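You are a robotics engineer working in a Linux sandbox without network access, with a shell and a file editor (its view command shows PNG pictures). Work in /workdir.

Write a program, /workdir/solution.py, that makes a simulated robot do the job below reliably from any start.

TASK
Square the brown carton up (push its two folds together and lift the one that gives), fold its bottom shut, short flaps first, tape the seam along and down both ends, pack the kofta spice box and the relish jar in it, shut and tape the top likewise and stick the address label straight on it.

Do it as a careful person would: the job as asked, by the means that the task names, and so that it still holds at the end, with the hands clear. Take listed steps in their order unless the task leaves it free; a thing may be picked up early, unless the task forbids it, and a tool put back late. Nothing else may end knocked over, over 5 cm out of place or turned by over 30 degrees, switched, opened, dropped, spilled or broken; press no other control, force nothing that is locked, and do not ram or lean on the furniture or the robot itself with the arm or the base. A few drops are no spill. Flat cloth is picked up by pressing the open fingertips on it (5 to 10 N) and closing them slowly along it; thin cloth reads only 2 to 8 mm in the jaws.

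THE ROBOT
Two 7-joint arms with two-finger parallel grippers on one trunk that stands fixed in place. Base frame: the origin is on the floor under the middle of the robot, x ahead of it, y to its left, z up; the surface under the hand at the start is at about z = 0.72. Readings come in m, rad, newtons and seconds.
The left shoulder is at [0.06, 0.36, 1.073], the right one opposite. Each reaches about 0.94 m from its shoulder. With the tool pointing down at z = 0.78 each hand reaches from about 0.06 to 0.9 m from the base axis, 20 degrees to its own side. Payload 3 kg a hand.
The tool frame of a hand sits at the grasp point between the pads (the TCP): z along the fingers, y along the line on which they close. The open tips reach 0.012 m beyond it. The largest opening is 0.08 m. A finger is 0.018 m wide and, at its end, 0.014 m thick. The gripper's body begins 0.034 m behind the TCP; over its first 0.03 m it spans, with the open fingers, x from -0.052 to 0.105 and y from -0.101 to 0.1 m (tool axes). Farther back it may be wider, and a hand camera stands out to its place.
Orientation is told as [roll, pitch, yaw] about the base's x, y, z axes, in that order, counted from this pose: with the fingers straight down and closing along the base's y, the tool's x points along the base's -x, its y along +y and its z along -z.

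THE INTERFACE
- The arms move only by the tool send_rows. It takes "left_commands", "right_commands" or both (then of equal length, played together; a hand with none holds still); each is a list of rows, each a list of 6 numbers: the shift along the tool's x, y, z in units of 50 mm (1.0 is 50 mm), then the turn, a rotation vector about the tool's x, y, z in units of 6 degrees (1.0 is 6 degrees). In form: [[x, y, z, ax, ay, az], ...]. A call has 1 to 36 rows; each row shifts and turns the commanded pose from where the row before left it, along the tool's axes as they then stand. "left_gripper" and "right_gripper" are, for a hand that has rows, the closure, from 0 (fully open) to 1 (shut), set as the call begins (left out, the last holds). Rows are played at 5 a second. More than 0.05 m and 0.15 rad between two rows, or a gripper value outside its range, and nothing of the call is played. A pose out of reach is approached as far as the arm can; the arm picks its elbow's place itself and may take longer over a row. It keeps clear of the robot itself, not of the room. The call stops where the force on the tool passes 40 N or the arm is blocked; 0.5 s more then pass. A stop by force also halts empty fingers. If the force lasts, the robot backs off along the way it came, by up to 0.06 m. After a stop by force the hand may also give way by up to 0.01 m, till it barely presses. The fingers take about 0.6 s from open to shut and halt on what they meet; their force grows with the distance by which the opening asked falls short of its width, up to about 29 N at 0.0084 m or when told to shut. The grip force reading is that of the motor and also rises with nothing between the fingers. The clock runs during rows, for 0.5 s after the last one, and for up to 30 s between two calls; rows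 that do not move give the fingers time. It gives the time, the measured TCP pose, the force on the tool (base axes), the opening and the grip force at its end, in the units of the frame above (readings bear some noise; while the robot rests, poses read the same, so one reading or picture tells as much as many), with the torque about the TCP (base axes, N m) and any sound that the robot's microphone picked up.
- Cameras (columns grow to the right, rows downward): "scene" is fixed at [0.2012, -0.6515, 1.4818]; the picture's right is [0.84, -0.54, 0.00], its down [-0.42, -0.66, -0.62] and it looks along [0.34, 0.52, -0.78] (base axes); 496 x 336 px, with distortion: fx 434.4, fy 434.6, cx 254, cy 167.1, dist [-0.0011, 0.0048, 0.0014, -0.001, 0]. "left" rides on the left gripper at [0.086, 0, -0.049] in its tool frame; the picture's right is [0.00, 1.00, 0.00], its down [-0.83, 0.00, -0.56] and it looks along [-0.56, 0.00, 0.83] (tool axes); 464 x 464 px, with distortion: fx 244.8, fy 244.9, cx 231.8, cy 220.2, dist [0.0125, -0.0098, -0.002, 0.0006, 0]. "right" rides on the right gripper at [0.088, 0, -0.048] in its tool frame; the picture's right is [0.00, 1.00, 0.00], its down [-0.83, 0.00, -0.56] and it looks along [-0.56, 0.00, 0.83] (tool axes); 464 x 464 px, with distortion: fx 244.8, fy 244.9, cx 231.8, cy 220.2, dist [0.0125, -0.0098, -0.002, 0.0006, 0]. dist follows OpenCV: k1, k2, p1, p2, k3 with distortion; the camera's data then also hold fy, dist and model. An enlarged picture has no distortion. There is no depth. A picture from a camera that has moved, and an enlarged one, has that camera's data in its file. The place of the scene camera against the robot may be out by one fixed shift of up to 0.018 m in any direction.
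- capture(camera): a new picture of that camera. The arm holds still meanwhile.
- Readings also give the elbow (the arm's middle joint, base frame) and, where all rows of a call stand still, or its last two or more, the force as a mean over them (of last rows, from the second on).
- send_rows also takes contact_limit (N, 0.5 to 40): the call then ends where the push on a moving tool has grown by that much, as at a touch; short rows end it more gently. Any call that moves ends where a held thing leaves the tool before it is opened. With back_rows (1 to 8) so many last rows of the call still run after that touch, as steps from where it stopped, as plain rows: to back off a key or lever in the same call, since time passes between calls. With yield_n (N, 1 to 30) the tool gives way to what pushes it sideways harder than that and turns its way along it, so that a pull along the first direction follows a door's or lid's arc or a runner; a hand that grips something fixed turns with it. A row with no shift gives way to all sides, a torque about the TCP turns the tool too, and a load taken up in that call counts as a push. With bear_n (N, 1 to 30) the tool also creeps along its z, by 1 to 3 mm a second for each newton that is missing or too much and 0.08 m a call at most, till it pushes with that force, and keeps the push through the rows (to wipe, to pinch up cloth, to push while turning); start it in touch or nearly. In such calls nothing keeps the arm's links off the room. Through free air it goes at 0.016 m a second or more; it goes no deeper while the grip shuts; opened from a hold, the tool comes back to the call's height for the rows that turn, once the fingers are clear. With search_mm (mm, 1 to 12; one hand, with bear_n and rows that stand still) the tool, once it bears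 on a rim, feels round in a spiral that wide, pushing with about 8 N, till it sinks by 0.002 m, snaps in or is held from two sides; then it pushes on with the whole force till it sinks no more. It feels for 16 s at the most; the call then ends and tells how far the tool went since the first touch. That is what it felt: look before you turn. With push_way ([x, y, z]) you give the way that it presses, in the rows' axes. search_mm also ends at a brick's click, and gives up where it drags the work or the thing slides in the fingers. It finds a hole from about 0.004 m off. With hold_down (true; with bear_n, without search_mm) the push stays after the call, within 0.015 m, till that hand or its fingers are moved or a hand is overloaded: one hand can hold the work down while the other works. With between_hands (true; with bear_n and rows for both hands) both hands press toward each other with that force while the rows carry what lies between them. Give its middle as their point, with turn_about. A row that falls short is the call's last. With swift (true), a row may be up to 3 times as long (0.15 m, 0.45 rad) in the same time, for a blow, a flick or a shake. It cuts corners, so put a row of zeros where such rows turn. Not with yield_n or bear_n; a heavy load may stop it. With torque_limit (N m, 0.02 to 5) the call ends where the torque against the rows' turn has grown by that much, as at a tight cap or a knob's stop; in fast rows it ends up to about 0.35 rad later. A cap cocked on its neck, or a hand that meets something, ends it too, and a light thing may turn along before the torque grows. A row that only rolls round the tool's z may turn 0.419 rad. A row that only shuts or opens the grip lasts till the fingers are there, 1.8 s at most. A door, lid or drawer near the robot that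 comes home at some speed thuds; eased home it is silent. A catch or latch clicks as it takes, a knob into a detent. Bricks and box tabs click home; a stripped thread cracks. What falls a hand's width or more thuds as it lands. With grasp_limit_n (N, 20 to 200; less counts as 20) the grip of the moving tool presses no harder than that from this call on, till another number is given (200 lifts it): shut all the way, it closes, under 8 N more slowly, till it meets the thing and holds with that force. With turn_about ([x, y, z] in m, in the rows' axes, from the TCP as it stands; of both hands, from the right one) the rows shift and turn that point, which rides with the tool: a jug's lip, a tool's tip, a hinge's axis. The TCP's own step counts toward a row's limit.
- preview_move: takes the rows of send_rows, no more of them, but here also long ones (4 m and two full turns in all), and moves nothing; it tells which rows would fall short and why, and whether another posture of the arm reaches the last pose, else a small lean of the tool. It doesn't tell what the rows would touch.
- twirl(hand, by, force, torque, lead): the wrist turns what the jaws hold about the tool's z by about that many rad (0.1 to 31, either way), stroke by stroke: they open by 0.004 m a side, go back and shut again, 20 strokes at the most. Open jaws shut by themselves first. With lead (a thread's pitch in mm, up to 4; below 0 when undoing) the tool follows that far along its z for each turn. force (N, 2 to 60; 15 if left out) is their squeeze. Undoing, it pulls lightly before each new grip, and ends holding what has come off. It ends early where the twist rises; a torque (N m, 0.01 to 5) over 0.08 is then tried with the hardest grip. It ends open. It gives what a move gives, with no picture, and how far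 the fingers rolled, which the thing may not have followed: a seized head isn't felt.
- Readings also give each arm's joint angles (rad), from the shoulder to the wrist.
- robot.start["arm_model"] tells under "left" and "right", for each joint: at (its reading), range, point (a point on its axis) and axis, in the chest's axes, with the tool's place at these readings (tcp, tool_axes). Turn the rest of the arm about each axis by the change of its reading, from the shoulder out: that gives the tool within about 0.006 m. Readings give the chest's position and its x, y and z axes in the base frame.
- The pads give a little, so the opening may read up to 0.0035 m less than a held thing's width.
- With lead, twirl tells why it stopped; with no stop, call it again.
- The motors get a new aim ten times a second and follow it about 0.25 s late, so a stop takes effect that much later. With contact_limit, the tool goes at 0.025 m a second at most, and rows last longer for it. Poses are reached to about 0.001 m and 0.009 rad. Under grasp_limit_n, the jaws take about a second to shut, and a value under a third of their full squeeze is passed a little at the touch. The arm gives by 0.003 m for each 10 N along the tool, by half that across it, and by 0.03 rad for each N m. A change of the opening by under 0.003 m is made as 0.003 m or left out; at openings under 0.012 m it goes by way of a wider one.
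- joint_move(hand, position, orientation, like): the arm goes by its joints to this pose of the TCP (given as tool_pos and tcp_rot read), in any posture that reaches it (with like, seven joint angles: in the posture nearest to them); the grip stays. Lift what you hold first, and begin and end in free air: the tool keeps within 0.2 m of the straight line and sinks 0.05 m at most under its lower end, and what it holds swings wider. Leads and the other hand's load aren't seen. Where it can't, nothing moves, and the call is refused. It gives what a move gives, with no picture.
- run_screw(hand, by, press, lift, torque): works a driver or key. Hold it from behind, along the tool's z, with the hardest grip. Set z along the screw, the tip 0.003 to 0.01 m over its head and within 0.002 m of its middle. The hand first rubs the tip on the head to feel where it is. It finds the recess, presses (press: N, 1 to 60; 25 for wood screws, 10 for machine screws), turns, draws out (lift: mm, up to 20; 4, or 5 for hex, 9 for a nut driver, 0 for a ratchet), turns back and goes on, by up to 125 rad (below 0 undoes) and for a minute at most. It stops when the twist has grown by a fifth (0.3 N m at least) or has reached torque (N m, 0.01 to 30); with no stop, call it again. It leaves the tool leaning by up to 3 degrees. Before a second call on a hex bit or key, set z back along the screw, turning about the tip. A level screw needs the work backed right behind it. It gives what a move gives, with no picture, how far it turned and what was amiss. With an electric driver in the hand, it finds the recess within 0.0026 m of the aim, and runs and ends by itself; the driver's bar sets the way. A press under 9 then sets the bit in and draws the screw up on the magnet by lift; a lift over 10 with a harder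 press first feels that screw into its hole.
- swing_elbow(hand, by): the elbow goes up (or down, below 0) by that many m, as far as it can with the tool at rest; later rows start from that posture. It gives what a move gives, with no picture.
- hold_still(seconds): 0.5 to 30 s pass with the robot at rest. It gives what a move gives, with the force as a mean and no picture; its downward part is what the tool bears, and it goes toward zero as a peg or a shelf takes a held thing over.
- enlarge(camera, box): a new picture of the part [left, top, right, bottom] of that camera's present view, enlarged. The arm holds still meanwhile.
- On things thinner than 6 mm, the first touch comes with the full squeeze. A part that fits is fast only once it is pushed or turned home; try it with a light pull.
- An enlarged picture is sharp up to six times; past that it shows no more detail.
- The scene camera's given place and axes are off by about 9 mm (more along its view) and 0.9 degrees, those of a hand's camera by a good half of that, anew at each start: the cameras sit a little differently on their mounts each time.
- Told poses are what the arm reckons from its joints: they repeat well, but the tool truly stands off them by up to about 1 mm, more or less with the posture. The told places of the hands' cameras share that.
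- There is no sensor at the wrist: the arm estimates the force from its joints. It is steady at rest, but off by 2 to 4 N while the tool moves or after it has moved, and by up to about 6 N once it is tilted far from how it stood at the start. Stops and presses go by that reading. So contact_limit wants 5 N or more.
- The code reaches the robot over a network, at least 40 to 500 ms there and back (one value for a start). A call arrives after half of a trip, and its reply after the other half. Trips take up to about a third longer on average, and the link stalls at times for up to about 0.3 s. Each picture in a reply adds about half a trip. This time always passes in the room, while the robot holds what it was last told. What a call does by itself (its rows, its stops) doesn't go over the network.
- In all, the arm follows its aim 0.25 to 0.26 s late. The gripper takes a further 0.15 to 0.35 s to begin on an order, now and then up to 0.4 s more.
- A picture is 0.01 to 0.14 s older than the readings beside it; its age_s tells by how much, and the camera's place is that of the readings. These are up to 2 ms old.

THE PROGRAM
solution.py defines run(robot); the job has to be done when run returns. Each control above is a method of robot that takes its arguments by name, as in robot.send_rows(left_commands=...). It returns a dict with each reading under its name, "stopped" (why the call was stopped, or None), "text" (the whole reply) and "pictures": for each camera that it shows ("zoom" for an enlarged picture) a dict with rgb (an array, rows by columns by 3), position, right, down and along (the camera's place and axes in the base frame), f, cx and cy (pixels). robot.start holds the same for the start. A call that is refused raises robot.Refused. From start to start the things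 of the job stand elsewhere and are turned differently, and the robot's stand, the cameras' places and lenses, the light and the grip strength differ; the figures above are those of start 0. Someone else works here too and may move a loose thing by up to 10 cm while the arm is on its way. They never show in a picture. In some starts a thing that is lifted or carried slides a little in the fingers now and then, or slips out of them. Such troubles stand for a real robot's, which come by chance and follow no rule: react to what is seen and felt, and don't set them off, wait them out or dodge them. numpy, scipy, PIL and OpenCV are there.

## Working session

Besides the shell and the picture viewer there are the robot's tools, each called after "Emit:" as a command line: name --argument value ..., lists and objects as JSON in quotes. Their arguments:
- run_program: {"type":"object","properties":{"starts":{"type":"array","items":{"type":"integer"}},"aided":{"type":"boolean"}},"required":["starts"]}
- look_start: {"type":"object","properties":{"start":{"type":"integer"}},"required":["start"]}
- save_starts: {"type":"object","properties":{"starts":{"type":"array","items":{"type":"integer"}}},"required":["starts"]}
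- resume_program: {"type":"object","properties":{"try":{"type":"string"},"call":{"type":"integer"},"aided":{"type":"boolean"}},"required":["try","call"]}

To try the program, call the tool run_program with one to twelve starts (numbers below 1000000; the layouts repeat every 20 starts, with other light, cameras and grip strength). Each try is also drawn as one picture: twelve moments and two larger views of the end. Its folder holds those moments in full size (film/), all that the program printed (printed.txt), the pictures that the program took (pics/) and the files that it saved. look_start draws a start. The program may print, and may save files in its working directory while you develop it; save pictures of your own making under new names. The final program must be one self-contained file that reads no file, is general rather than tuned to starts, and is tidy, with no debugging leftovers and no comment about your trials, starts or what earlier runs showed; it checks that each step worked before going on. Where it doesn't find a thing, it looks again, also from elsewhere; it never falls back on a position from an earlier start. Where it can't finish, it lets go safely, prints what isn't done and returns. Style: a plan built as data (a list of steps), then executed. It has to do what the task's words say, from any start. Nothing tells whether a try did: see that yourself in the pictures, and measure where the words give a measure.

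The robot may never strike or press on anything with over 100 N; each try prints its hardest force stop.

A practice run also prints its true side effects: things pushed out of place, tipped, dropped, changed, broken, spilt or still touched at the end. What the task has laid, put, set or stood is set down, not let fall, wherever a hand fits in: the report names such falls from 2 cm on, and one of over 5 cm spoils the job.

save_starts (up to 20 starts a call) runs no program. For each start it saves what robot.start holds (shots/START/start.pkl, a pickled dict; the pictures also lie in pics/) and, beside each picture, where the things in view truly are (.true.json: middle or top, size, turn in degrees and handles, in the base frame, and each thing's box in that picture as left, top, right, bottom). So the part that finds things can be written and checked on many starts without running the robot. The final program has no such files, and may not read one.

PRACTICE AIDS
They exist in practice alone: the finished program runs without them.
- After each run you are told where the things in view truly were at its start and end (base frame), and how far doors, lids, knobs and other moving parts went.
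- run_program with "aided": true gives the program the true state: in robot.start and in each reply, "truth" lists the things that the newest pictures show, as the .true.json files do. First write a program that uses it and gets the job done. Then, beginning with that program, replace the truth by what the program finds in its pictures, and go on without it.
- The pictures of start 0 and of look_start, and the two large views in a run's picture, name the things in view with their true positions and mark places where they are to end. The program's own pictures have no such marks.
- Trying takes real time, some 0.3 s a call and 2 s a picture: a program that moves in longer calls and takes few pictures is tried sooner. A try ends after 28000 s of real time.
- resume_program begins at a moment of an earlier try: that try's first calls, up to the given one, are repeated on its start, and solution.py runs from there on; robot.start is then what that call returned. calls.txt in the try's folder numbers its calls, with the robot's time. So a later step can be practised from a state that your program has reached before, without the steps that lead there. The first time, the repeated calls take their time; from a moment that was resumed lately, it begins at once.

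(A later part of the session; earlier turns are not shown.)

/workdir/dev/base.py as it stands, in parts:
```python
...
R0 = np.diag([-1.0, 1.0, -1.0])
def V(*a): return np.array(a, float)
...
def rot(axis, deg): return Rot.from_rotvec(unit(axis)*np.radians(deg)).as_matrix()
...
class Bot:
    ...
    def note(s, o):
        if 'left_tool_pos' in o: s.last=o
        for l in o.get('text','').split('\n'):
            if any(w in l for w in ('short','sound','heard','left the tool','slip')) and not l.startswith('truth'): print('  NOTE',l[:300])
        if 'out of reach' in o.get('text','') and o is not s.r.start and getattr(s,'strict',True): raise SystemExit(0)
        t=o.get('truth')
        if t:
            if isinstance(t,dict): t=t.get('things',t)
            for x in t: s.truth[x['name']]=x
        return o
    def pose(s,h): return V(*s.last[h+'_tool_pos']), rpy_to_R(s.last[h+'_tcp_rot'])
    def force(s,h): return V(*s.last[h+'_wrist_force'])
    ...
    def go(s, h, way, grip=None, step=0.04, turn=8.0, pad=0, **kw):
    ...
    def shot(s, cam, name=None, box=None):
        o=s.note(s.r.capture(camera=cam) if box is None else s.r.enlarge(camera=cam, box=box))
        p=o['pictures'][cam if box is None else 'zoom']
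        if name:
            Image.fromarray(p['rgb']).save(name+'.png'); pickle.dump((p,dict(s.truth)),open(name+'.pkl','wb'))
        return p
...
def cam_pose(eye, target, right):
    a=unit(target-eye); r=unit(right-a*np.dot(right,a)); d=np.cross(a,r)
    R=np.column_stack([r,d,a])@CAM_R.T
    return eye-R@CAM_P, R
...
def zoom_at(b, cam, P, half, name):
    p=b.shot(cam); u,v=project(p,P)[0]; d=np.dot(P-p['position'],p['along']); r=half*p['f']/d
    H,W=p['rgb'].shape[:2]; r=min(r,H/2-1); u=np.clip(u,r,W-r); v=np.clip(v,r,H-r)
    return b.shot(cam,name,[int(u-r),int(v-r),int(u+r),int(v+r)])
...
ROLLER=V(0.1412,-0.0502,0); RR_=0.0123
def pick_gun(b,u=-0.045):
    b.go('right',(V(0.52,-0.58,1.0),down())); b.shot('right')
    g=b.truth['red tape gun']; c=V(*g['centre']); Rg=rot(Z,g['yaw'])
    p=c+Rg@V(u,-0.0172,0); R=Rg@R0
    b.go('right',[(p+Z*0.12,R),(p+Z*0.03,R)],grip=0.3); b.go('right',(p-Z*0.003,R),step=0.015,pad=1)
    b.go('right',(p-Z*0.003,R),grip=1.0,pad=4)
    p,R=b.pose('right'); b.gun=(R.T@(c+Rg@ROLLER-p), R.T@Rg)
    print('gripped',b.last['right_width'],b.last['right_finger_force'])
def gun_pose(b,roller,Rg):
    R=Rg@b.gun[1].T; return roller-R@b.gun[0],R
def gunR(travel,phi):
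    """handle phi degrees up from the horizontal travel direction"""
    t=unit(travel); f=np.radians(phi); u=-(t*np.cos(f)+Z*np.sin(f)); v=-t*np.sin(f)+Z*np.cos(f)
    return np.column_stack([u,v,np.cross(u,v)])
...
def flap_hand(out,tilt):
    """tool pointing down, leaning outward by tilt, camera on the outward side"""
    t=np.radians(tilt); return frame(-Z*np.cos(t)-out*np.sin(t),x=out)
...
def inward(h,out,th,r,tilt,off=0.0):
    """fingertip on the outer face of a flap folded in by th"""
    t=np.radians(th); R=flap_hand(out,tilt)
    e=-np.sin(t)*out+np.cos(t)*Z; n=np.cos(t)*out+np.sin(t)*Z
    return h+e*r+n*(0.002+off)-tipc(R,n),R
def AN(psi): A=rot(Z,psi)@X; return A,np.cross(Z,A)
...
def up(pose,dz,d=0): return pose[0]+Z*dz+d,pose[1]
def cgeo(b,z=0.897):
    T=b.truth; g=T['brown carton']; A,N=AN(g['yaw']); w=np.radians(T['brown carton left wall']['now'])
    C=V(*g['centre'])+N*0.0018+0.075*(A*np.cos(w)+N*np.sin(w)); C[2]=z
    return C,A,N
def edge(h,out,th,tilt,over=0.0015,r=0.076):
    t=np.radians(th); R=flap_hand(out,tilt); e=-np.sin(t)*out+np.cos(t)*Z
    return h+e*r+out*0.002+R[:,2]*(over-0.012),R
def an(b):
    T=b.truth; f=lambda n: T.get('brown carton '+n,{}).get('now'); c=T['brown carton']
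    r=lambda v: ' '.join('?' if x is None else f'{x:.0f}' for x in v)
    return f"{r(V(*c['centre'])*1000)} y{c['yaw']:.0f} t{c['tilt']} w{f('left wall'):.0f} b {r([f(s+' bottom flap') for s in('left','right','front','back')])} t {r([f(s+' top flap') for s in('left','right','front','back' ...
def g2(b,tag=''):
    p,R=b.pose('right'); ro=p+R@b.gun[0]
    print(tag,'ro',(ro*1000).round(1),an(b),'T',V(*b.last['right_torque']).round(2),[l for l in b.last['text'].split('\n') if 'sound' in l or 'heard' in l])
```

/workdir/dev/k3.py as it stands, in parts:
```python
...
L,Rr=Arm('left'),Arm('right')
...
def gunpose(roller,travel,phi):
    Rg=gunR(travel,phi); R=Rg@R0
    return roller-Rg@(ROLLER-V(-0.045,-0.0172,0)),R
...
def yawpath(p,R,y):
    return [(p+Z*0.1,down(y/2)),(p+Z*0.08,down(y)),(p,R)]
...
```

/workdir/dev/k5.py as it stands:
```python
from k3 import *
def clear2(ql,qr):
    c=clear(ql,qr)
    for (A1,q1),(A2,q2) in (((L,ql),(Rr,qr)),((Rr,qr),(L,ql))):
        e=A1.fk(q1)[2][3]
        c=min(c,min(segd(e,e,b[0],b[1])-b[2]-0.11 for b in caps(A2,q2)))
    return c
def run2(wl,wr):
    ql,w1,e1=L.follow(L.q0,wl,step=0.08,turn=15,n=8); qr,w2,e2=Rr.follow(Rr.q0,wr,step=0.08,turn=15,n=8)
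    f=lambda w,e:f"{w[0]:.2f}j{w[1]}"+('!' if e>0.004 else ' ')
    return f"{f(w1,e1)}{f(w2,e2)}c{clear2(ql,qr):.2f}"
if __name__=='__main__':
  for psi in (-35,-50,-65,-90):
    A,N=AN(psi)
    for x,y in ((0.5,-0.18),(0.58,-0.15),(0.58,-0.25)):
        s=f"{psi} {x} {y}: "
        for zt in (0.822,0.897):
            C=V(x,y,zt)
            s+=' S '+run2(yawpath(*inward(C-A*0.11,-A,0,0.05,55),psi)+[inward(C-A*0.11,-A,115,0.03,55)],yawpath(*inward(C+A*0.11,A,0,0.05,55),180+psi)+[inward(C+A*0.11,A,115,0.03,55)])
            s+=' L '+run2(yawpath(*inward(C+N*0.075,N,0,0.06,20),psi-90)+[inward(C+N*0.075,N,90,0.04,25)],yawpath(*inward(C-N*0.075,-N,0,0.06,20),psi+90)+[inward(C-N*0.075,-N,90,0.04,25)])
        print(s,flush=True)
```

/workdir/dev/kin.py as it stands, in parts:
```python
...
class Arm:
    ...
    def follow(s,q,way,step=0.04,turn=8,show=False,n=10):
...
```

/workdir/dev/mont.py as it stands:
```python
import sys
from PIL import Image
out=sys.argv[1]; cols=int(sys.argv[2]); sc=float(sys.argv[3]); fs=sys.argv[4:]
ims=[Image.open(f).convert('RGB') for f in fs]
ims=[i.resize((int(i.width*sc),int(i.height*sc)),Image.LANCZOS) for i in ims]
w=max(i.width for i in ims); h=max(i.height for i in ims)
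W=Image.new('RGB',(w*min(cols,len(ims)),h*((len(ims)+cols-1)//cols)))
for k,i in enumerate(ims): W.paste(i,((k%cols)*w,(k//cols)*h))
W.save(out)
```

View /workdir/m0.png

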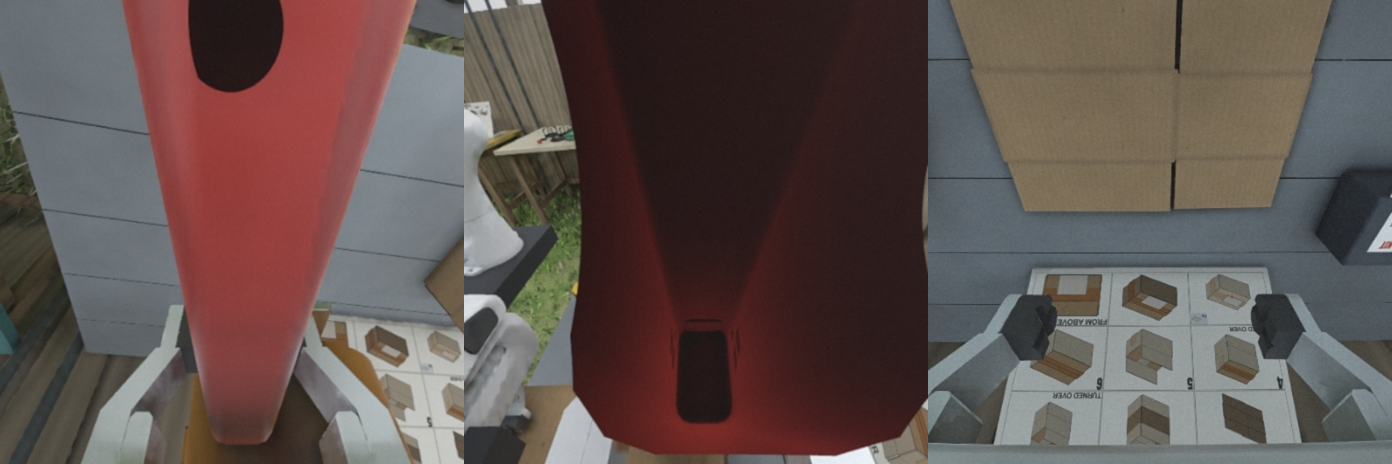

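```bash
cd /workdir
tail -12 runs/043_start21/calls.txt; cd dev; cat >> base.py <<'E'
def gp(b,tag=''):
    """true pose of the gun in the right hand"""
    b.shot('right'); g=b.truth['red tape gun']; p,R=b.pose('right')
    c=R.T@(V(*g['centre'])-p); h=R.T@(V(*g['handles'][0])-p) if 'handles' in g else c*0
    print(tag,'gun in tool',(c*1000).round(1),(h*1000).round(1),'pivot',np.degrees(np.arctan2(c[2]-h[2],h[0]-c[0])).round(1),g['yaw'],g['tilt'],b.last['right_width'])
E
cat > e28.py <<'E'
def run(robot):
    b=Bot(robot); b.shot('scene'); b.shot("left"); b.shot('right')
    C,A,N=cgeo(b); print(C,an(b))
    p,R=b.cmd['left']; b.go('left',(p-Z*0.007,R),step=0.003,pad=2); print(an(b))
    pick_gun(b,-0.030); print(b.gun); gp(b,'grip'); b.shot('right','h0')
    p,R=b.cmd['right']; b.go('right',(p+Z*0.08,R),step=0.015,pad=1); gp(b,'lift')
    b.go('right',(p+Z*0.2,R),step=0.03,pad=1); gp(b,'lift')
    G=lambda a,z,phi: gun_pose(b,C+A*a+Z*z,gunR(-A,phi))
    w=G(0.15,0.04,95)
    w1=up(w,0,-N*0.1-A*0.04)
    p,R=b.cmd['right']; rv=Rot.from_matrix(R.T@w1[1]).as_rotvec()
    for k in (0.33,0.66,1):
        b.go('right',(p+(w1[0]-p)*k,R@Rot.from_rotvec(rv*k).as_matrix()),pad=1); gp(b,k)
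    b.go('right',w,pad=1); gp(b,'pre'); b.shot('right','h1')
    wall=0.1135+0.0123
    b.go('right',[G(0.145,-0.045,95),G(wall+0.008,-0.045,95)],step=0.02,pad=2)
    for a in (0,-0.004,-0.008):
        b.go('right',G(wall+a,-0.045,95),step=0.003,pad=2); g2(b,a)
    gp(b,'wall')
    for z in (-0.025,-0.003):
        b.go('right',G(wall-0.008,z,95),step=0.005,pad=2); g2(b,z)
    for t in (30,60,90):
        r=0.0123-0.006; t=np.radians(t)
        b.go('right',G(0.1135-0.002+r*np.cos(t),0.002+r*np.sin(t),95),step=0.004,pad=2)
    for a in (0.095,0.075,0.055):
        b.go('right',G(a,0.002+0.0073,95),step=0.006,pad=2); g2(b,a)
    gp(b,'top')
    zoom_at(b,'scene',C+A*0.08,0.12,'c3'); b.shot('left','c4')
E
cat base.py e28.py > ../solution.py
```

```text
107 189.8 s send_rows
108 191.4 s send_rows
109 192.9 s send_rows
110 194.3 s send_rows
111 195.7 s send_rows
112 195.9 s capture
113 197.4 s send_rows
114 197.7 s capture
115 200.0 s send_rows
116 201.6 s send_rows
117 203.9 s send_rows
118 206.3 s send_rows
```

Emit:
resume_program --try "043_start21" --call 112 --aided true

```text
start 21: the program ran to its end; ended at 247 s after 41 calls; force stops 0; side effects: kit carton back bottom is still touched; kit carton front bottom is still touched; kit tape gun is still touched; picture: runs/047_start21/film.png
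truly, at the start (base frame, m): brown carton middle [0.55, -0.175, 0.722], turned -90.0 degrees; kofta spice box middle [0.508, 0.16, 0.74], turned 68.0 degrees; brown carton inside top [0.505, -0.175, 0.798], turned -90.0 degrees; relish jar middle [0.414, 0.169, 0.752], turned 52.0 degrees; address label middle [0.645, 0.08, 0.795], turned -90.0 degrees; brown carton back bottom flap middle [0.461, -0.325, 0.731], turned to 0.0 degrees (shut 90.0, open 0.0); brown carton back wall middle [0.55, -0.325, 0.731], turned to 178.0 degrees (shut 90.0, open 0.0); label feeder middle [0.671, 0.08, 0.757], turned -90.0 degrees; brown carton front bottom flap middle [0.461, -0.175, 0.722], turned to 0.0 degrees (shut 90.0, open 0.0); brown carton left bottom flap middle [0.465, -0.14, 0.728], turned to 0.0 degrees (shut 90.0, open 0.0); brown carton left wall middle [0.55, -0.14, 0.728], turned to 2.0 degrees (shut 90.0, open 0.0); brown carton back top flap middle [0.639, -0.325, 0.731], turned to 0.0 degrees (shut 90.0, open 0.0); brown carton front top flap middle [0.639, -0.175, 0.722], turned to 0.0 degrees (shut 90.0, open 0.0); brown carton left top flap middle [0.635, -0.14, 0.728], turned to 0.0 degrees (shut 90.0, open 0.0); red tape gun middle [0.514, -0.606, 0.749], turned 10.0 degrees
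truly, at the end (base frame, m): brown carton middle [0.575, -0.23, 0.846], turned 0.0 degrees; brown carton inside top [0.575, -0.153, 0.891], turned 0.0 degrees; address label middle [0.645, 0.08, 0.795], turned -90.0 degrees; brown carton left bottom flap middle [0.504, -0.154, 0.893], turned to 89.7 degrees (shut 90.0, open 0.0); red tape gun middle [0.709, -0.153, 1.047], turned 18.0 degrees; brown carton left wall middle [0.466, -0.153, 0.846], turned to 87.4 degrees (shut 90.0, open 0.0); brown carton front bottom flap middle [0.575, -0.192, 0.897], turned to 89.7 degrees (shut 90.0, open 0.0); brown carton back bottom flap middle [0.581, -0.114, 0.897], turned to 90.0 degrees (shut 90.0, open 0.0); brown carton back wall middle [0.581, -0.076, 0.846], turned to 92.6 degrees (shut 90.0, open 0.0); brown carton left top flap middle [0.466, -0.153, 0.761], turned to 0.0 degrees (shut 90.0, open 0.0); brown carton right bottom flap middle [0.652, -0.152, 0.893], turned to 89.7 degrees (shut 90.0, open 0.0); brown carton front top flap middle [0.575, -0.229, 0.758], turned to 1.3 degrees (shut 90.0, open 0.0); brown carton right wall middle [0.69, -0.153, 0.846], turned to 87.4 degrees (shut 90.0, open 0.0); label feeder middle [0.671, 0.08, 0.757], turned -90.0 degrees; leaflet middle [0.899, -0.25, 0.853], turned -90.0 degrees
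truly, parts that move: brown carton back bottom flap turns from 90 (shut) to 0 (open) degrees: 0 at the start, -0.5 to 90 on the way, 90 at the end; brown carton back wall turns from 90 (shut) to 0 (open) degrees: 178 at the start, 92.5 to 178 on the way, 92.6 at the end; brown carton front bottom flap turns from 90 (shut) to 0 (open) degrees: 0 at the start, 0 to 90 on the way, 89.7 at the end; brown carton left bottom flap turns from 90 (shut) to 0 (open) degrees: 0 at the start, 0 to 89.7 on the way, 89.7 at the end; brown carton left wall turns from 90 (shut) to 0 (open) degrees: 2 at the start, 2 to 87.5 on the way, 87.4 at the end; brown carton back top flap turns from 90 (shut) to 0 (open) degrees: 0 at the start, -1.3 to 2 on the way, 1.1 at the end; brown carton front top flap turns from 90 (shut) to 0 (open) degrees: 0 at the start, 0 to 4.3 on the way, 1.3 at the end; brown carton left top flap turns from 90 (shut) to 0 (open) degrees: 0 at the start, 0 to 0 on the way, 0 at the end
[ 0.5783 -0.1533  0.897 ] 575 -230 846 y0 t90 w88 b 90 90 81 82 t 0 -0 1 ? FL -3 -0 10 FR 0 1 -1
575 -230 846 y0 t90 w87 b 90 90 90 90 t 0 -0 1 ? FL -4 1 14 FR 0 1 -1
gripped 0.0221 23.2
(array([-0.1703, -0.033 , -0.0013]), array([[-1.    , -0.0015, -0.007 ],
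       [-0.0015,  1.    ,  0.002 ],
       [ 0.007 ,  0.002 , -1.    ]]))
grip gun in tool [-29.   16.4  -2.2] [64.4 -0.5 -2.9] pivot 0.4 10.0 0 0.0221
lift gun in tool [-29.7  16.4  -1.9] [63.7 -0.6 -2.8] pivot 0.5 10.0 0 0.0221
lift gun in tool [-30.   16.7  -2.4] [63.4 -0.2 -2.6] pivot 0.1 10.0 0 0.0221
0.33 gun in tool [-30.1  16.3  -2.2] [62.9 -0.6 -2.6] pivot 0.3 -12.0 34 0.0221
0.66 gun in tool [-31.6  16.4  -2.5] [62.6 -0.5 -3.3] pivot 0.5 -30.0 65 0.0221
1 gun in tool [-30.9  17.   -3.5] [63.1  0.5 -4.2] pivot 0.4 177.0 90 0.0221
pre gun in tool [-31.9  17.7  -3.8] [62.   0.1 -4.6] pivot 0.5 178.0 90 0.0221
0 ro [ 704.6 -152.4  853.1] 575 -230 846 y0 t90 w87 b 90 90 90 90 t 0 -0 1 ? FL -4 0 14 FR 1 1 -4 T [ 0.28 -0.6  -0.42] []
  NOTE heard: rip
-0.004 ro [ 703.3 -152.6  852.3] 575 -230 846 y0 t90 w87 b 90 90 90 90 t 0 -0 1 ? FL -4 0 14 FR 3 1 -4 T [ 0.29 -0.9  -0.42] ['heard: rip']
-0.008 ro [ 699.6 -152.7  851.9] 575 -230 846 y0 t90 w87 b 90 90 90 90 t 0 -0 1 ? FL -4 -0 14 FR 4 0 -4 T [ 0.28 -0.81 -0.23] []
wall gun in tool [-31.6  18.5  -3.4] [61.3 -1.6 -3.8] pivot 0.3 172.0 90 0.0224
-0.025 ro [ 699.  -152.2  872.1] 575 -230 846 y0 t90 w87 b 90 90 90 90 t 0 -0 1 ? FL -4 -0 14 FR 1 0 -6 T [ 0.41 -0.94 -0.57] []
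-0.003 ro [ 698.7 -152.4  894.3] 575 -230 846 y0 t90 w87 b 90 90 90 90 t 0 -0 1 ? FL -4 0 14 FR 2 2 -5 T [ 0.24 -0.83 -0.4 ] []
  NOTE heard: snap, rip
  NOTE heard: rip
0.095 ro [ 677.9 -151.4  909.9] 575 -230 846 y0 t90 w87 b 90 90 90 90 t 0 -0 1 ? FL -4 -0 14 FR 4 1 2 T [ 0.68 -0.91 -0.43] []
  NOTE heard: rip
0.075 ro [ 661.3 -153.1  907.9] 575 -230 846 y0 t90 w87 b 90 90 90 90 t 0 -0 1 ? FL -5 0 14 FR 6 1 1 T [-0.03 -1.38 -0.4 ] ['heard: rip']
0.055 ro [ 642.3 -154.5  908.1] 575 -230 846 y0 t90 w87 b 90 90 90 90 t 0 -0 1 ? FL -5 1 14 FR 8 -0 -1 T [ 0.17 -1.63 -0.53] []
top gun in tool [-29.1  28.4  -0.9] [ 52.1 -18.6 -11.1] pivot 7.1 18.0 96 0.0298
```

```bash
cd /workdir; r=runs/047_start21; python3 dev/mont.py m0.png 2 1.3 $r/c3.png $r/c4.png $r/h0.png $r/h1.png; cat $r/calls.txt | tail -26 | tr '\n' ';'
```

```text
128 215.0 s send_rows;129 215.2 s capture;130 217.5 s send_rows;131 217.8 s capture;132 220.1 s send_rows;133 220.4 s capture;134 222.2 s send_rows;135 222.5 s capture;136 222.9 s capture;137 225.6 s send_rows;138 227.4 s send_rows;139 228.9 s send_rows;140 230.5 s send_rows;141 230.8 s capture;142 232.9 s send_rows;143 235.0 s send_rows;144 236.8 s send_rows;145 238.2 s send_rows;146 239.6 s send_rows;147 241.3 s send_rows;148 243.3 s send_rows;149 245.2 s send_rows;150 245.5 s capture;151 245.9 s capture;152 246.3 s enlarge;153 246.9 s capture;
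```

View /workdir/m0.png

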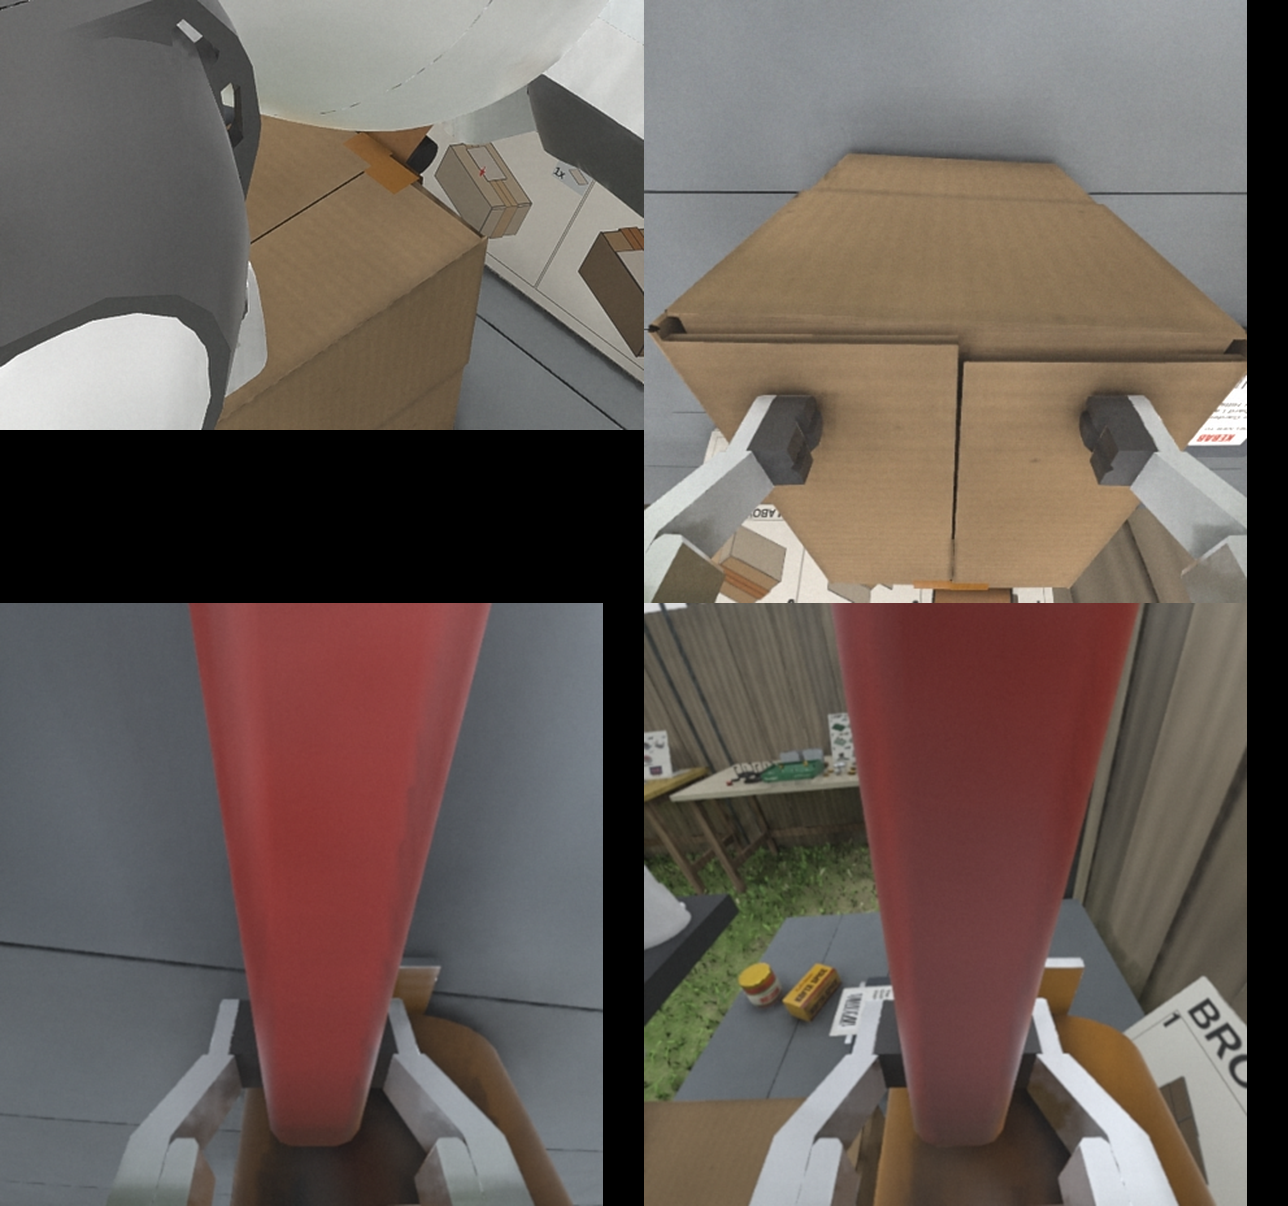

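```bash
cd /workdir
tail -8 runs/039_start21/printed.txt | cut -c1-250; tail -4 runs/039_start21/calls.txt; cd dev; cat e22.py; python3 - <<'E'
from k5 import *
for x,y in ((0.545,-0.14),(0.5,-0.2),(0.55,-0.25),(0.47,-0.15)):
  for zt in (0.897,0.822):
    C=V(x,y,zt); A,N=AN(-90)
    def hold(l,z,t): R=flap_hand(-N,t); return C-N*l+Z*z-R@V(0,0,0.012),R
    hb=C+N*0.0768+A*0.05
    s=run2([hold(0.03,0.1,12),hold(0.03,-0.008,12)],yawpath(*edge(hb,N,0,25),180)+[edge(hb,N,60,35),inward(hb,N,92,0.042,38)])
    G=lambda a,z,phi: gunpose(C+A*a+Z*z,-A,phi)
    R=flap_hand(-A,55); hl=(C-A*0.1,R)
    s+=' | '+run2(yawpath(*hl,-90),[G(0.1,0.1,70),G(0.126,-0.04,120),G(0.1,0.012,60),G(0.02,0.012,60)])
    s+=' | '+run2([(V(0.5,0.3,1.1),R0)],[G(0.1,0.1,70),G(0.02,0.012,50),G(-0.126,0.012,40),G(-0.126,-0.04,10),G(-0.126,-0.04,60)])
    print(x,y,zt,s)
E
```

```text
10 c=[0.469, -0.141, 0.846] y-89.0 t90 w87.8 bot [9.6, 9.0, 0.1, -0.0] top [0.0, -0.0, 1.0, 0.2] FL[-0.9  6.3 -1.6] FR[-2.4 -2.1  0. ]
20 c=[0.469, -0.141, 0.846] y-89.0 t90 w87.8 bot [19.2, 17.7, 0.1, -0.0] top [0.0, -0.0, 1.0, 0.2] FL[-1.4  7.1 -1.3] FR[-2.7 -4.5  0.7]
40 c=[0.468, -0.142, 0.846] y-89.0 t90 w88.9 bot [38.5, 36.3, 0.1, -0.0] top [0.0, -0.0, 1.0, 0.2] FL[-2.9 10.5 -1.6] FR[-1.9 -8.4  0.8]
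60 c=[0.468, -0.142, 0.846] y-89.0 t90 w89.1 bot [53.0, 56.7, 0.1, -0.0] top [0.0, -0.0, 0.9, 0.3] FL[-2.3  8.2  7.3] FR[-1.7 -1.   6.2]
90 c=[0.468, -0.143, 0.846] y-89.0 t90 w89.1 bot [83.6, 87.1, 0.2, -0.0] top [0.0, -0.0, 0.8, 0.4] FL[-0.3  5.3  3.1] FR[-2.3  1.9  7.9]
105 c=[0.469, -0.143, 0.846] y-89.0 t90 w89.1 bot [97.6, 100.9, 0.2, -0.0] top [0.0, -0.0, 0.6, 0.5] FL[-1.9  5.1  5.8] FR[-1.3  1.9  8. ]
120 c=[0.469, -0.143, 0.846] y-89.0 t90 w89.1 bot [113.3, 116.6, 0.2, -0.0] top [0.0, -0.0, 0.6, 0.5] FL[-1.9  3.1  4.6] FR[-1.5  2.3  5.8]
40 c=[0.458, -0.142, 0.846] y-88.0 t90 w87.4 bot [59.6, 61.5, -1.2, -0.0] top [0.0, -0.0, 0.8, -0.2] FL[-3.9  2.4 -3.6] FR[-1.2  1.  -2.6]
55 98.1 s send_rows
56 100.7 s send_rows
57 100.9 s capture
58 101.5 s capture
def run(robot):
    b=Bot(robot)
    p,R=b.cmd['left']; q=V(0.62,-0.16,p[2]); b.go('left',[(q,R),(V(q[0],q[1],0.975),R)],step=0.03); q=V(q[0],q[1],0.963); b.go('left',(q,R),step=0.006,pad=1)
    b.go('left',(q,R),grip=0.6,pad=3); b.go('left',[(q+Z*0.07,R),(V(0.57,0.0,1.05),R)]); b.shot('left'); b.shot('scene'); print('set',ang(b))
    C,A,N=cgeo(b); print(C)
    pose=lambda th,r,off=0:(inward(C-A*0.1115-Z*0.004,-A,th,r,55,off),inward(C+A*0.1115-Z*0.004,A,th,r,55,off))
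    l,r=pose(0,0.06,off=0.03)
    go2(b,[(l[0]+Z*0.1-A*0.03,flap_hand(-A,30)),l],[(r[0]+Z*0.1+A*0.03,flap_hand(A,30)),r],gl=1,gr=1,pad=1); b.shot('left','b0'); b.shot('right'); print('in',ang(b))
    last=0
    rr=lambda t: np.interp(t,[0,20,45,90,120],[0.06,0.06,0.04,0.029,0.031])
    for th in (2,10,20,40,60,90,105,120,40):
        ws=[pose(t,rr(t)) for t in np.linspace(last,th,4)[1:]]; last=th
        go2(b,[w[0] for w in ws],[w[1] for w in ws],step=0.01,pad=3); print(th,ang(b))
    b.shot('left','b1'); b.shot('scene','b2')
0.545 -0.14 0.897 0.79j4 0.80j7 c0.03 | 0.84j4 0.00j2!c0.10 | 0.66j4 0.00j2!c0.21
0.545 -0.14 0.822 0.77j4 0.82j4 c0.04 | 0.57j2 0.00j5!c0.12 | 0.66j4 0.00j5!c0.24
0.5 -0.2 0.897 0.76j4 0.67j7 c0.01 | 0.57j6 0.00j5!c0.11 | 0.66j4 0.00j2 c0.26
0.5 -0.2 0.822 0.75j4 0.69j7 c0.03 | 0.46j6 0.00j5!c0.14 | 0.66j4 0.00j5!c0.27
0.55 -0.25 0.897 0.79j4 0.62j7 c-0.00 | 0.64j6 0.00j5!c0.13 | 0.66j4 0.00j5!c0.26
0.55 -0.25 0.822 0.78j4 0.64j7 c0.01 | 0.49j2 0.00j5!c0.14 | 0.66j4 0.00j5!c0.26
0.47 -0.15 0.897 0.74j4 0.72j7 c0.03 | 0.75j4 0.00j2!c0.09 | 0.66j4 0.00j2!c0.19
0.47 -0.15 0.822 0.72j4 0.75j7 c0.04 | 0.41j6 0.00j5!c0.12 | 0.66j4 0.00j5!c0.24
```

```bash
cd /workdir/dev; cat lay.py; cat > k6.py <<'E'
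from k5 import *
def gunpose2(roller,travel,phi,gam=0,u=-0.03):
    Rg=gunR(travel,phi); R=Rg@R0
    if gam: R=Rg@rot(Y,-gam)@rot(Z,180)@R0
    return roller-Rg@(ROLLER-V(u,-0.0172,0)),R
if __name__=='__main__':
  for gam in (0,):
   for psi in (0,-20,-35,-50,-65):
    s=f'{gam} {psi}: '
    for x,y in ((0.47,-0.18),(0.55,-0.18),(0.55,-0.26),(0.62,-0.2)):
      for zt in (0.897,0.822):
        C=V(x,y,zt); A,N=AN(psi)
        G=lambda a,z,phi: gunpose2(C+A*a+Z*z,-A,phi,gam)
        q,w,e=Rr.follow(Rr.q0,[G(0.1,0.1,70),G(0.126,-0.04,100),G(0.1,0.012,60),G(0.02,0.012,50),G(-0.126,0.012,40),G(-0.126,-0.04,20),G(-0.126,-0.04,60)],step=0.06,turn=12,n=10)
        s+=f" {w[0]:.2f}j{w[1]}@{w[2]}"+('!' if e>0.004 else ' ')
      s+='|'
    print(s,flush=True)
E
python3 k6.py; python3 lay.py
```

```text
from kin import *
import json,glob
LAY=[]
for k in range(20):
    T={}
    for f in glob.glob(f'/workdir/shots/{k}/pics/*.true.json'):
        for x in json.load(open(f))['things']: T[x['name']]=x
    g=T['brown carton']; c=V(*g['centre']); c[2]=0.72; a=rot(Z,g['yaw'])@X
    LAY.append((c,a,T))
if __name__=='__main__':
    for k,(c,a,T) in enumerate(LAY):
        d=np.cross(Z,a); s=f"{k:2d} c={c[:2]} yaw={T['brown carton']['yaw']:.0f}"
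        for n in ('relish jar','kofta spice box','label feeder','red tape gun','leaflet'):
            if n in T: p=V(*T[n]['centre'])-c; s+=f" | {n[:5]} {p@a*1000:.0f},{p@d*1000:.0f} {(T[n]['yaw']-T['brown carton']['yaw']+180)%360-180:.0f}"
        print(s)
0 0:  0.00j4@4! 0.00j4@4!| 0.00j4@4! 0.06j4@4 | 0.05j4@5  0.13j4@4 | 0.18j4@5  0.27j4@5 |
0 -20:  0.00j4@4! 0.00j4@4 | 0.00j4@4  0.00j4@4 | 0.00j4@4! 0.00j4@4!| 0.05j4@5  0.12j4@4 |
0 -35:  0.00j4@4! 0.00j4@4 | 0.00j5@4  0.00j5@4!| 0.00j4@4  0.00j4@4 | 0.06j5@5  0.17j5@5 |
0 -50:  0.00j5@3! 0.00j5@3 | 0.00j5@4! 0.00j5@4!| 0.00j5@4! 0.00j5@4 | 0.00j5@4! 0.00j5@4 |
0 -65:  0.00j5@2! 0.00j5@2 | 0.00j5@3! 0.00j5@2!| 0.00j5@3! 0.00j5@3 | 0.00j5@3! 0.00j5@3 |
 0 c=[ 0.537 -0.161] yaw=-117 | relis -161,-154 -88 | kofta -307,-182 -53
 1 c=[ 0.55  -0.175] yaw=-90 | relis -344,-136 142 | kofta -335,-42 158 | label -255,121 0 | leafl 75,349 0
 2 c=[ 0.513 -0.157] yaw=-107 | relis -183,-110 74 | kofta -299,-193 -30 | label -274,43 -5 | leafl -57,327 16
 3 c=[ 0.559 -0.137] yaw=-120 | relis -152,-197 -67 | kofta -90,-315 34 | label -262,-80 30 | red t 410,127 130
 4 c=[ 0.493 -0.256] yaw=-70 | relis -210,87 57 | kofta -325,125 98 | label -189,266 5 | red t 337,-96 83
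 5 c=[ 0.518 -0.052] yaw=-110 | relis -201,-53 161 | kofta -299,-108 -36 | label -230,112 15 | leafl -109,360 21
 6 c=[ 0.6   -0.125] yaw=-90 | relis -152,-104 -175 | kofta -317,-125 93 | label -255,121 0
 7 c=[ 0.489 -0.215] yaw=-86 | relis -200,-75 -148 | kofta -300,-63 146 | label -181,137 -6
 8 c=[ 0.51  -0.131] yaw=-108 | relis -412,-113 36 | kofta -245,-207 41 | label -244,-17 25 | red t 354,98 116 | leafl -93,296 20
 9 c=[ 0.569 -0.215] yaw=-96 | relis -381,2 26 | kofta -214,9 -3 | label -279,151 17
10 c=[ 0.6   -0.225] yaw=-90 | relis -296,-3 176 | kofta -262,-84 32 | label -255,121 0
11 c=[ 0.405 -0.066] yaw=-103 | relis -211,-8 -168 | kofta -344,-164 -144 | leafl 88,386 9
12 c=[ 0.551 -0.242] yaw=-95 | relis -160,176 73 | kofta -289,-53 76 | label -293,187 27
13 c=[ 0.494 -0.071] yaw=-65 | relis -224,-29 -48 | kofta -325,120 -98 | label -158,203 -4 | red t 418,-142 78 | leafl 273,260 -23
14 c=[ 0.612 -0.225] yaw=-87 | relis -158,-154 -131 | kofta -359,-99 7 | leafl 205,247 -2
15 c=[ 0.576 -0.168] yaw=-93 | relis -138,-113 81 | kofta -227,18 68 | label -203,198 -1 | red t 510,107 121 | leafl 84,390 6
16 c=[ 0.588 -0.107] yaw=-78 | relis -217,52 15 | kofta -387,84 9 | label -188,288 -6 | red t 398,33 112
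17 c=[ 0.514 -0.128] yaw=-87 | relis -179,-112 29 | kofta -322,103 23 | label -188,116 -1 | red t 370,-42 97 | leafl 71,283 -1
18 c=[ 0.717 -0.161] yaw=-90 | relis -158,-196 11 | kofta -275,-231 -143 | label -286,-34 20
19 c=[ 0.569 -0.23 ] yaw=-103 | relis -187,-179 -46 | kofta -344,-185 75 | label -340,23 20
```

```bash
cd /workdir/dev; cat >> base.py <<'E'
def g3(b,tag=''):
    p,R=b.pose('right'); ro=p+R@b.gun[0]; T=b.truth; f=lambda n: T.get('brown carton '+n,{}).get('now')
    r=lambda v: ' '.join('?' if x is None else f'{x:.0f}' for x in v)
    print(tag,'ro',r(ro*1000),'| c',r(V(*T['brown carton']['centre'])*1000),'| flaps',r([f(s) for s in('front bottom flap','back bottom flap')]),'| F',r(b.force('right')),'T',V(*b.last['right_torque']).round(1),'w',b.last['right_width'],[l for l in b.last['text'].split('\n') if 'heard' in l])
E
sed -i "s/('short','sound','heard','left the tool','slip')/('short','left the tool','slip')/" base.py
cat > e29.py <<'E'
def run(robot):
    b=Bot(robot); b.shot('scene'); b.shot("left"); b.shot('right')
    b.gun=(V(-0.1715,-0.033,-0.002),np.diag([-1.,1,-1]))
    C,A,N=cgeo(b); print(C,an(b))
    p,R=b.cmd['left']
    v=cam_pose(C+V(0.03,0.24,0.07),C+V(0.03,0,0),X)
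    b.go('left',[(p+Z*0.1,R),(p+Z*0.12+Y*0.2,R)])
    b.go('left',v,grip=0)
    G=lambda a,z,phi: gun_pose(b,C+A*a+Z*z,gunR(-A,phi))
    b.go('right',[G(0.15,0.08,95),G(0.1,0.08,50)],pad=1); b.shot('left','d0'); g3(b)
    for z in (0.04,0.02,0.012,0.008):
        b.go('right',G(0.1,z,50),step=0.006,pad=2); g3(b,z)
    b.shot('left','d1')
    for a in (0.09,0.07,0.05,0.02):
        b.go('right',G(a,0.008,50),step=0.005,pad=2); g3(b,a)
    b.shot('left','d2')
    for a,z in ((0.01,0.015),(0.0,0.025),(-0.02,0.04)):
        b.go('right',G(a,z,50),step=0.005,pad=2); g3(b,a)
    b.shot('left','d3')
    for a,z in ((-0.03,0.02),(-0.03,0.009)):
        b.go('right',G(a,z,50),step=0.005,pad=2); g3(b,a)
    b.shot('left','d4')
    for phi in (60,70,80,90,100,110):
        b.go('right',G(-0.03,0.009,phi),step=0.01,turn=3,pad=2); g3(b,phi)
        if 'snap' in b.last['text']: break
    b.shot('left','d5')
    b.go('right',G(-0.03,0.06,phi),step=0.01,turn=3,pad=2); g3(b,phi); b.shot('left','d6')
E
cat base.py e29.py > ../solution.py
```

```text
(no output)
```

Emit:
resume_program --try "047_start21" --call 136 --aided true

```text
start 21: the program ran to its end; ended at 276 s after 33 calls; force stops 0; side effects: kit tape gun is still touched; picture: runs/048_start21/film.png
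truly, at the start (base frame, m): brown carton middle [0.55, -0.175, 0.722], turned -90.0 degrees; kofta spice box middle [0.508, 0.16, 0.74], turned 68.0 degrees; brown carton inside top [0.505, -0.175, 0.798], turned -90.0 degrees; relish jar middle [0.414, 0.169, 0.752], turned 52.0 degrees; address label middle [0.645, 0.08, 0.795], turned -90.0 degrees; brown carton back bottom flap middle [0.461, -0.325, 0.731], turned to 0.0 degrees (shut 90.0, open 0.0); brown carton back wall middle [0.55, -0.325, 0.731], turned to 178.0 degrees (shut 90.0, open 0.0); label feeder middle [0.671, 0.08, 0.757], turned -90.0 degrees; brown carton front bottom flap middle [0.461, -0.175, 0.722], turned to 0.0 degrees (shut 90.0, open 0.0); brown carton left bottom flap middle [0.465, -0.14, 0.728], turned to 0.0 degrees (shut 90.0, open 0.0); brown carton left wall middle [0.55, -0.14, 0.728], turned to 2.0 degrees (shut 90.0, open 0.0); brown carton back top flap middle [0.639, -0.325, 0.731], turned to 0.0 degrees (shut 90.0, open 0.0); brown carton front top flap middle [0.639, -0.175, 0.722], turned to 0.0 degrees (shut 90.0, open 0.0); brown carton left top flap middle [0.635, -0.14, 0.728], turned to 0.0 degrees (shut 90.0, open 0.0); red tape gun middle [0.514, -0.606, 0.749], turned 10.0 degrees
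truly, at the end (base frame, m): brown carton middle [0.575, -0.229, 0.846], turned 0.0 degrees; brown carton inside top [0.575, -0.152, 0.891], turned 0.0 degrees; relish jar middle [0.414, 0.169, 0.752], turned 52.0 degrees; address label middle [0.645, 0.08, 0.795], turned -90.0 degrees; red tape gun middle [0.645, -0.155, 1.072], turned 180.0 degrees; brown carton back bottom flap middle [0.581, -0.114, 0.897], turned to 90.0 degrees (shut 90.0, open 0.0); brown carton back wall middle [0.581, -0.076, 0.846], turned to 92.6 degrees (shut 90.0, open 0.0); brown carton left bottom flap middle [0.504, -0.154, 0.893], turned to 89.7 degrees (shut 90.0, open 0.0); brown carton front bottom flap middle [0.575, -0.191, 0.897], turned to 90.0 degrees (shut 90.0, open 0.0); brown carton right wall middle [0.69, -0.153, 0.846], turned to 87.4 degrees (shut 90.0, open 0.0); brown carton back top flap middle [0.581, -0.077, 0.758], turned to 1.8 degrees (shut 90.0, open 0.0); brown carton left wall middle [0.466, -0.152, 0.846], turned to 87.4 degrees (shut 90.0, open 0.0); label feeder middle [0.671, 0.08, 0.757], turned -90.0 degrees; brown carton right top flap middle [0.69, -0.153, 0.762], turned to -0.0 degrees (shut 90.0, open 0.0); brown carton left top flap middle [0.466, -0.152, 0.762], turned to 0.0 degrees (shut 90.0, open 0.0); brown carton front top flap middle [0.575, -0.229, 0.758], turned to 0.3 degrees (shut 90.0, open 0.0)
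truly, parts that move: brown carton back bottom flap turns from 90 (shut) to 0 (open) degrees: 0 at the start, 0 to 90 on the way, 90 at the end; brown carton back wall turns from 90 (shut) to 0 (open) degrees: 178 at the start, 92.4 to 178 on the way, 92.6 at the end; brown carton front bottom flap turns from 90 (shut) to 0 (open) degrees: 0 at the start, 0 to 90 on the way, 90 at the end; brown carton left bottom flap turns from 90 (shut) to 0 (open) degrees: 0 at the start, 0 to 89.7 on the way, 89.7 at the end; brown carton left wall turns from 90 (shut) to 0 (open) degrees: 2 at the start, 2 to 87.6 on the way, 87.4 at the end; brown carton back top flap turns from 90 (shut) to 0 (open) degrees: 0 at the start, 0 to 2 on the way, 1.8 at the end; brown carton front top flap turns from 90 (shut) to 0 (open) degrees: 0 at the start, 0 to 1.6 on the way, 0.3 at the end; brown carton left top flap turns from 90 (shut) to 0 (open) degrees: 0 at the start, 0 to 0 on the way, 0 at the end
[ 0.5784 -0.1533  0.897 ] 575 -230 846 y0 t90 w87 b 90 90 90 90 t 0 ? 1 ? FL -4 -0 14 FR -2 -0 -3
 ro 678 -153 977 | c 575 -229 846 | flaps 52 53 | F -2 0 -5 T [ 0.4 -0.2 -0.4] w 0.0221 []
0.04 ro 679 -153 938 | c 575 -229 846 | flaps 68 68 | F -2 1 -0 T [ 0.3 -0.5 -0.2] w 0.0221 []
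0.02 ro 678 -154 918 | c 575 -229 846 | flaps 86 85 | F -0 -0 0 T [-0.1 -0.5 -0.3] w 0.0221 []
0.012 ro 679 -153 912 | c 575 -229 847 | flaps 90 90 | F -3 0 5 T [ 0.1 -0.7 -0.4] w 0.0221 ['heard: rip']
0.008 ro 680 -152 909 | c 579 -229 850 | flaps 90 90 | F -2 0 8 T [-0.  -0.9 -0.3] w 0.0224 []
0.09 ro 670 -152 908 | c 575 -229 846 | flaps 90 90 | F 1 2 3 T [ 0.3 -0.8 -0.1] w 0.0227 []
0.07 ro 650 -152 908 | c 575 -229 846 | flaps 90 90 | F 1 2 3 T [ 0.3 -1.  -0.3] w 0.0227 ['heard: rip']
0.05 ro 630 -152 908 | c 575 -229 846 | flaps 90 90 | F 1 1 3 T [ 0.3 -0.8 -0.2] w 0.0227 ['heard: rip']
0.02 ro 601 -152 907 | c 575 -229 846 | flaps 90 90 | F 1 0 3 T [ 0.2 -0.9 -0.2] w 0.0227 ['heard: rip']
0.01 ro 588 -152 911 | c 575 -229 846 | flaps 90 90 | F 0 0 -2 T [ 0.3 -0.3 -0.2] w 0.0221 []
0.0 ro 578 -152 922 | c 575 -229 846 | flaps 90 90 | F -3 0 -4 T [ 0.3  0.  -0.6] w 0.0218 []
-0.02 ro 558 -152 937 | c 575 -229 846 | flaps 90 90 | F -2 1 -7 T [ 0.6 -0.1 -0.5] w 0.0218 []
-0.03 ro 547 -152 918 | c 575 -229 846 | flaps 90 90 | F -2 1 -2 T [ 0.1 -0.1 -0.5] w 0.0218 []
-0.03 ro 552 -152 911 | c 575 -229 846 | flaps 90 90 | F -3 1 5 T [ 0.3 -0.8 -0.5] w 0.0221 ['heard: snap, rip']
60 ro 552 -152 911 | c 575 -229 846 | flaps 90 90 | F -4 1 6 T [ 0.1 -0.6 -0.6] w 0.0221 []
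70 ro 553 -152 911 | c 575 -229 846 | flaps 90 90 | F -3 0 7 T [ 0.1 -0.6 -0.6] w 0.0221 []
80 ro 551 -151 911 | c 575 -229 846 | flaps 90 90 | F -4 1 10 T [ 0.1 -0.3 -0.7] w 0.0221 []
90 ro 549 -152 911 | c 575 -229 846 | flaps 90 90 | F -4 2 9 T [-0.   0.1 -0.7] w 0.0221 []
100 ro 548 -151 910 | c 575 -229 846 | flaps 90 90 | F -2 1 6 T [ 0.1  0.3 -0.4] w 0.0221 []
110 ro 547 -152 909 | c 575 -229 846 | flaps 90 90 | F -3 0 3 T [-0.   0.4 -0.4] w 0.0224 []
110 ro 548 -152 958 | c 575 -229 846 | flaps 90 90 | F -3 2 -5 T [ 0.3 -0.2 -0.7] w 0.0221 []
```

```bash
cd /workdir; r=runs/048_start21; python3 dev/mont.py m0.png 3 1 $r/d0.png $r/d1.png $r/d2.png $r/d3.png $r/d4.png $r/d6.png; cat $r/calls.txt | tail -34 | tr '\n' ';'
```

```text
136 222.9 s capture;137 223.3 s capture;138 223.7 s capture;139 224.1 s capture;140 226.8 s send_rows;141 230.2 s send_rows;142 232.6 s send_rows;143 232.8 s capture;144 235.7 s send_rows;145 237.7 s send_rows;146 239.2 s send_rows;147 240.6 s send_rows;148 240.9 s capture;149 242.8 s send_rows;150 244.8 s send_rows;151 246.7 s send_rows;152 249.1 s send_rows;153 249.3 s capture;154 251.4 s send_rows;155 253.2 s send_rows;156 255.3 s send_rows;157 255.6 s capture;158 258.1 s send_rows;159 259.9 s send_rows;160 260.2 s capture;161 262.5 s send_rows;162 264.4 s send_rows;163 266.4 s send_rows;164 268.4 s send_rows;165 270.3 s send_rows;166 272.3 s send_rows;167 272.6 s capture;168 275.2 s send_rows;169 275.5 s capture;
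```

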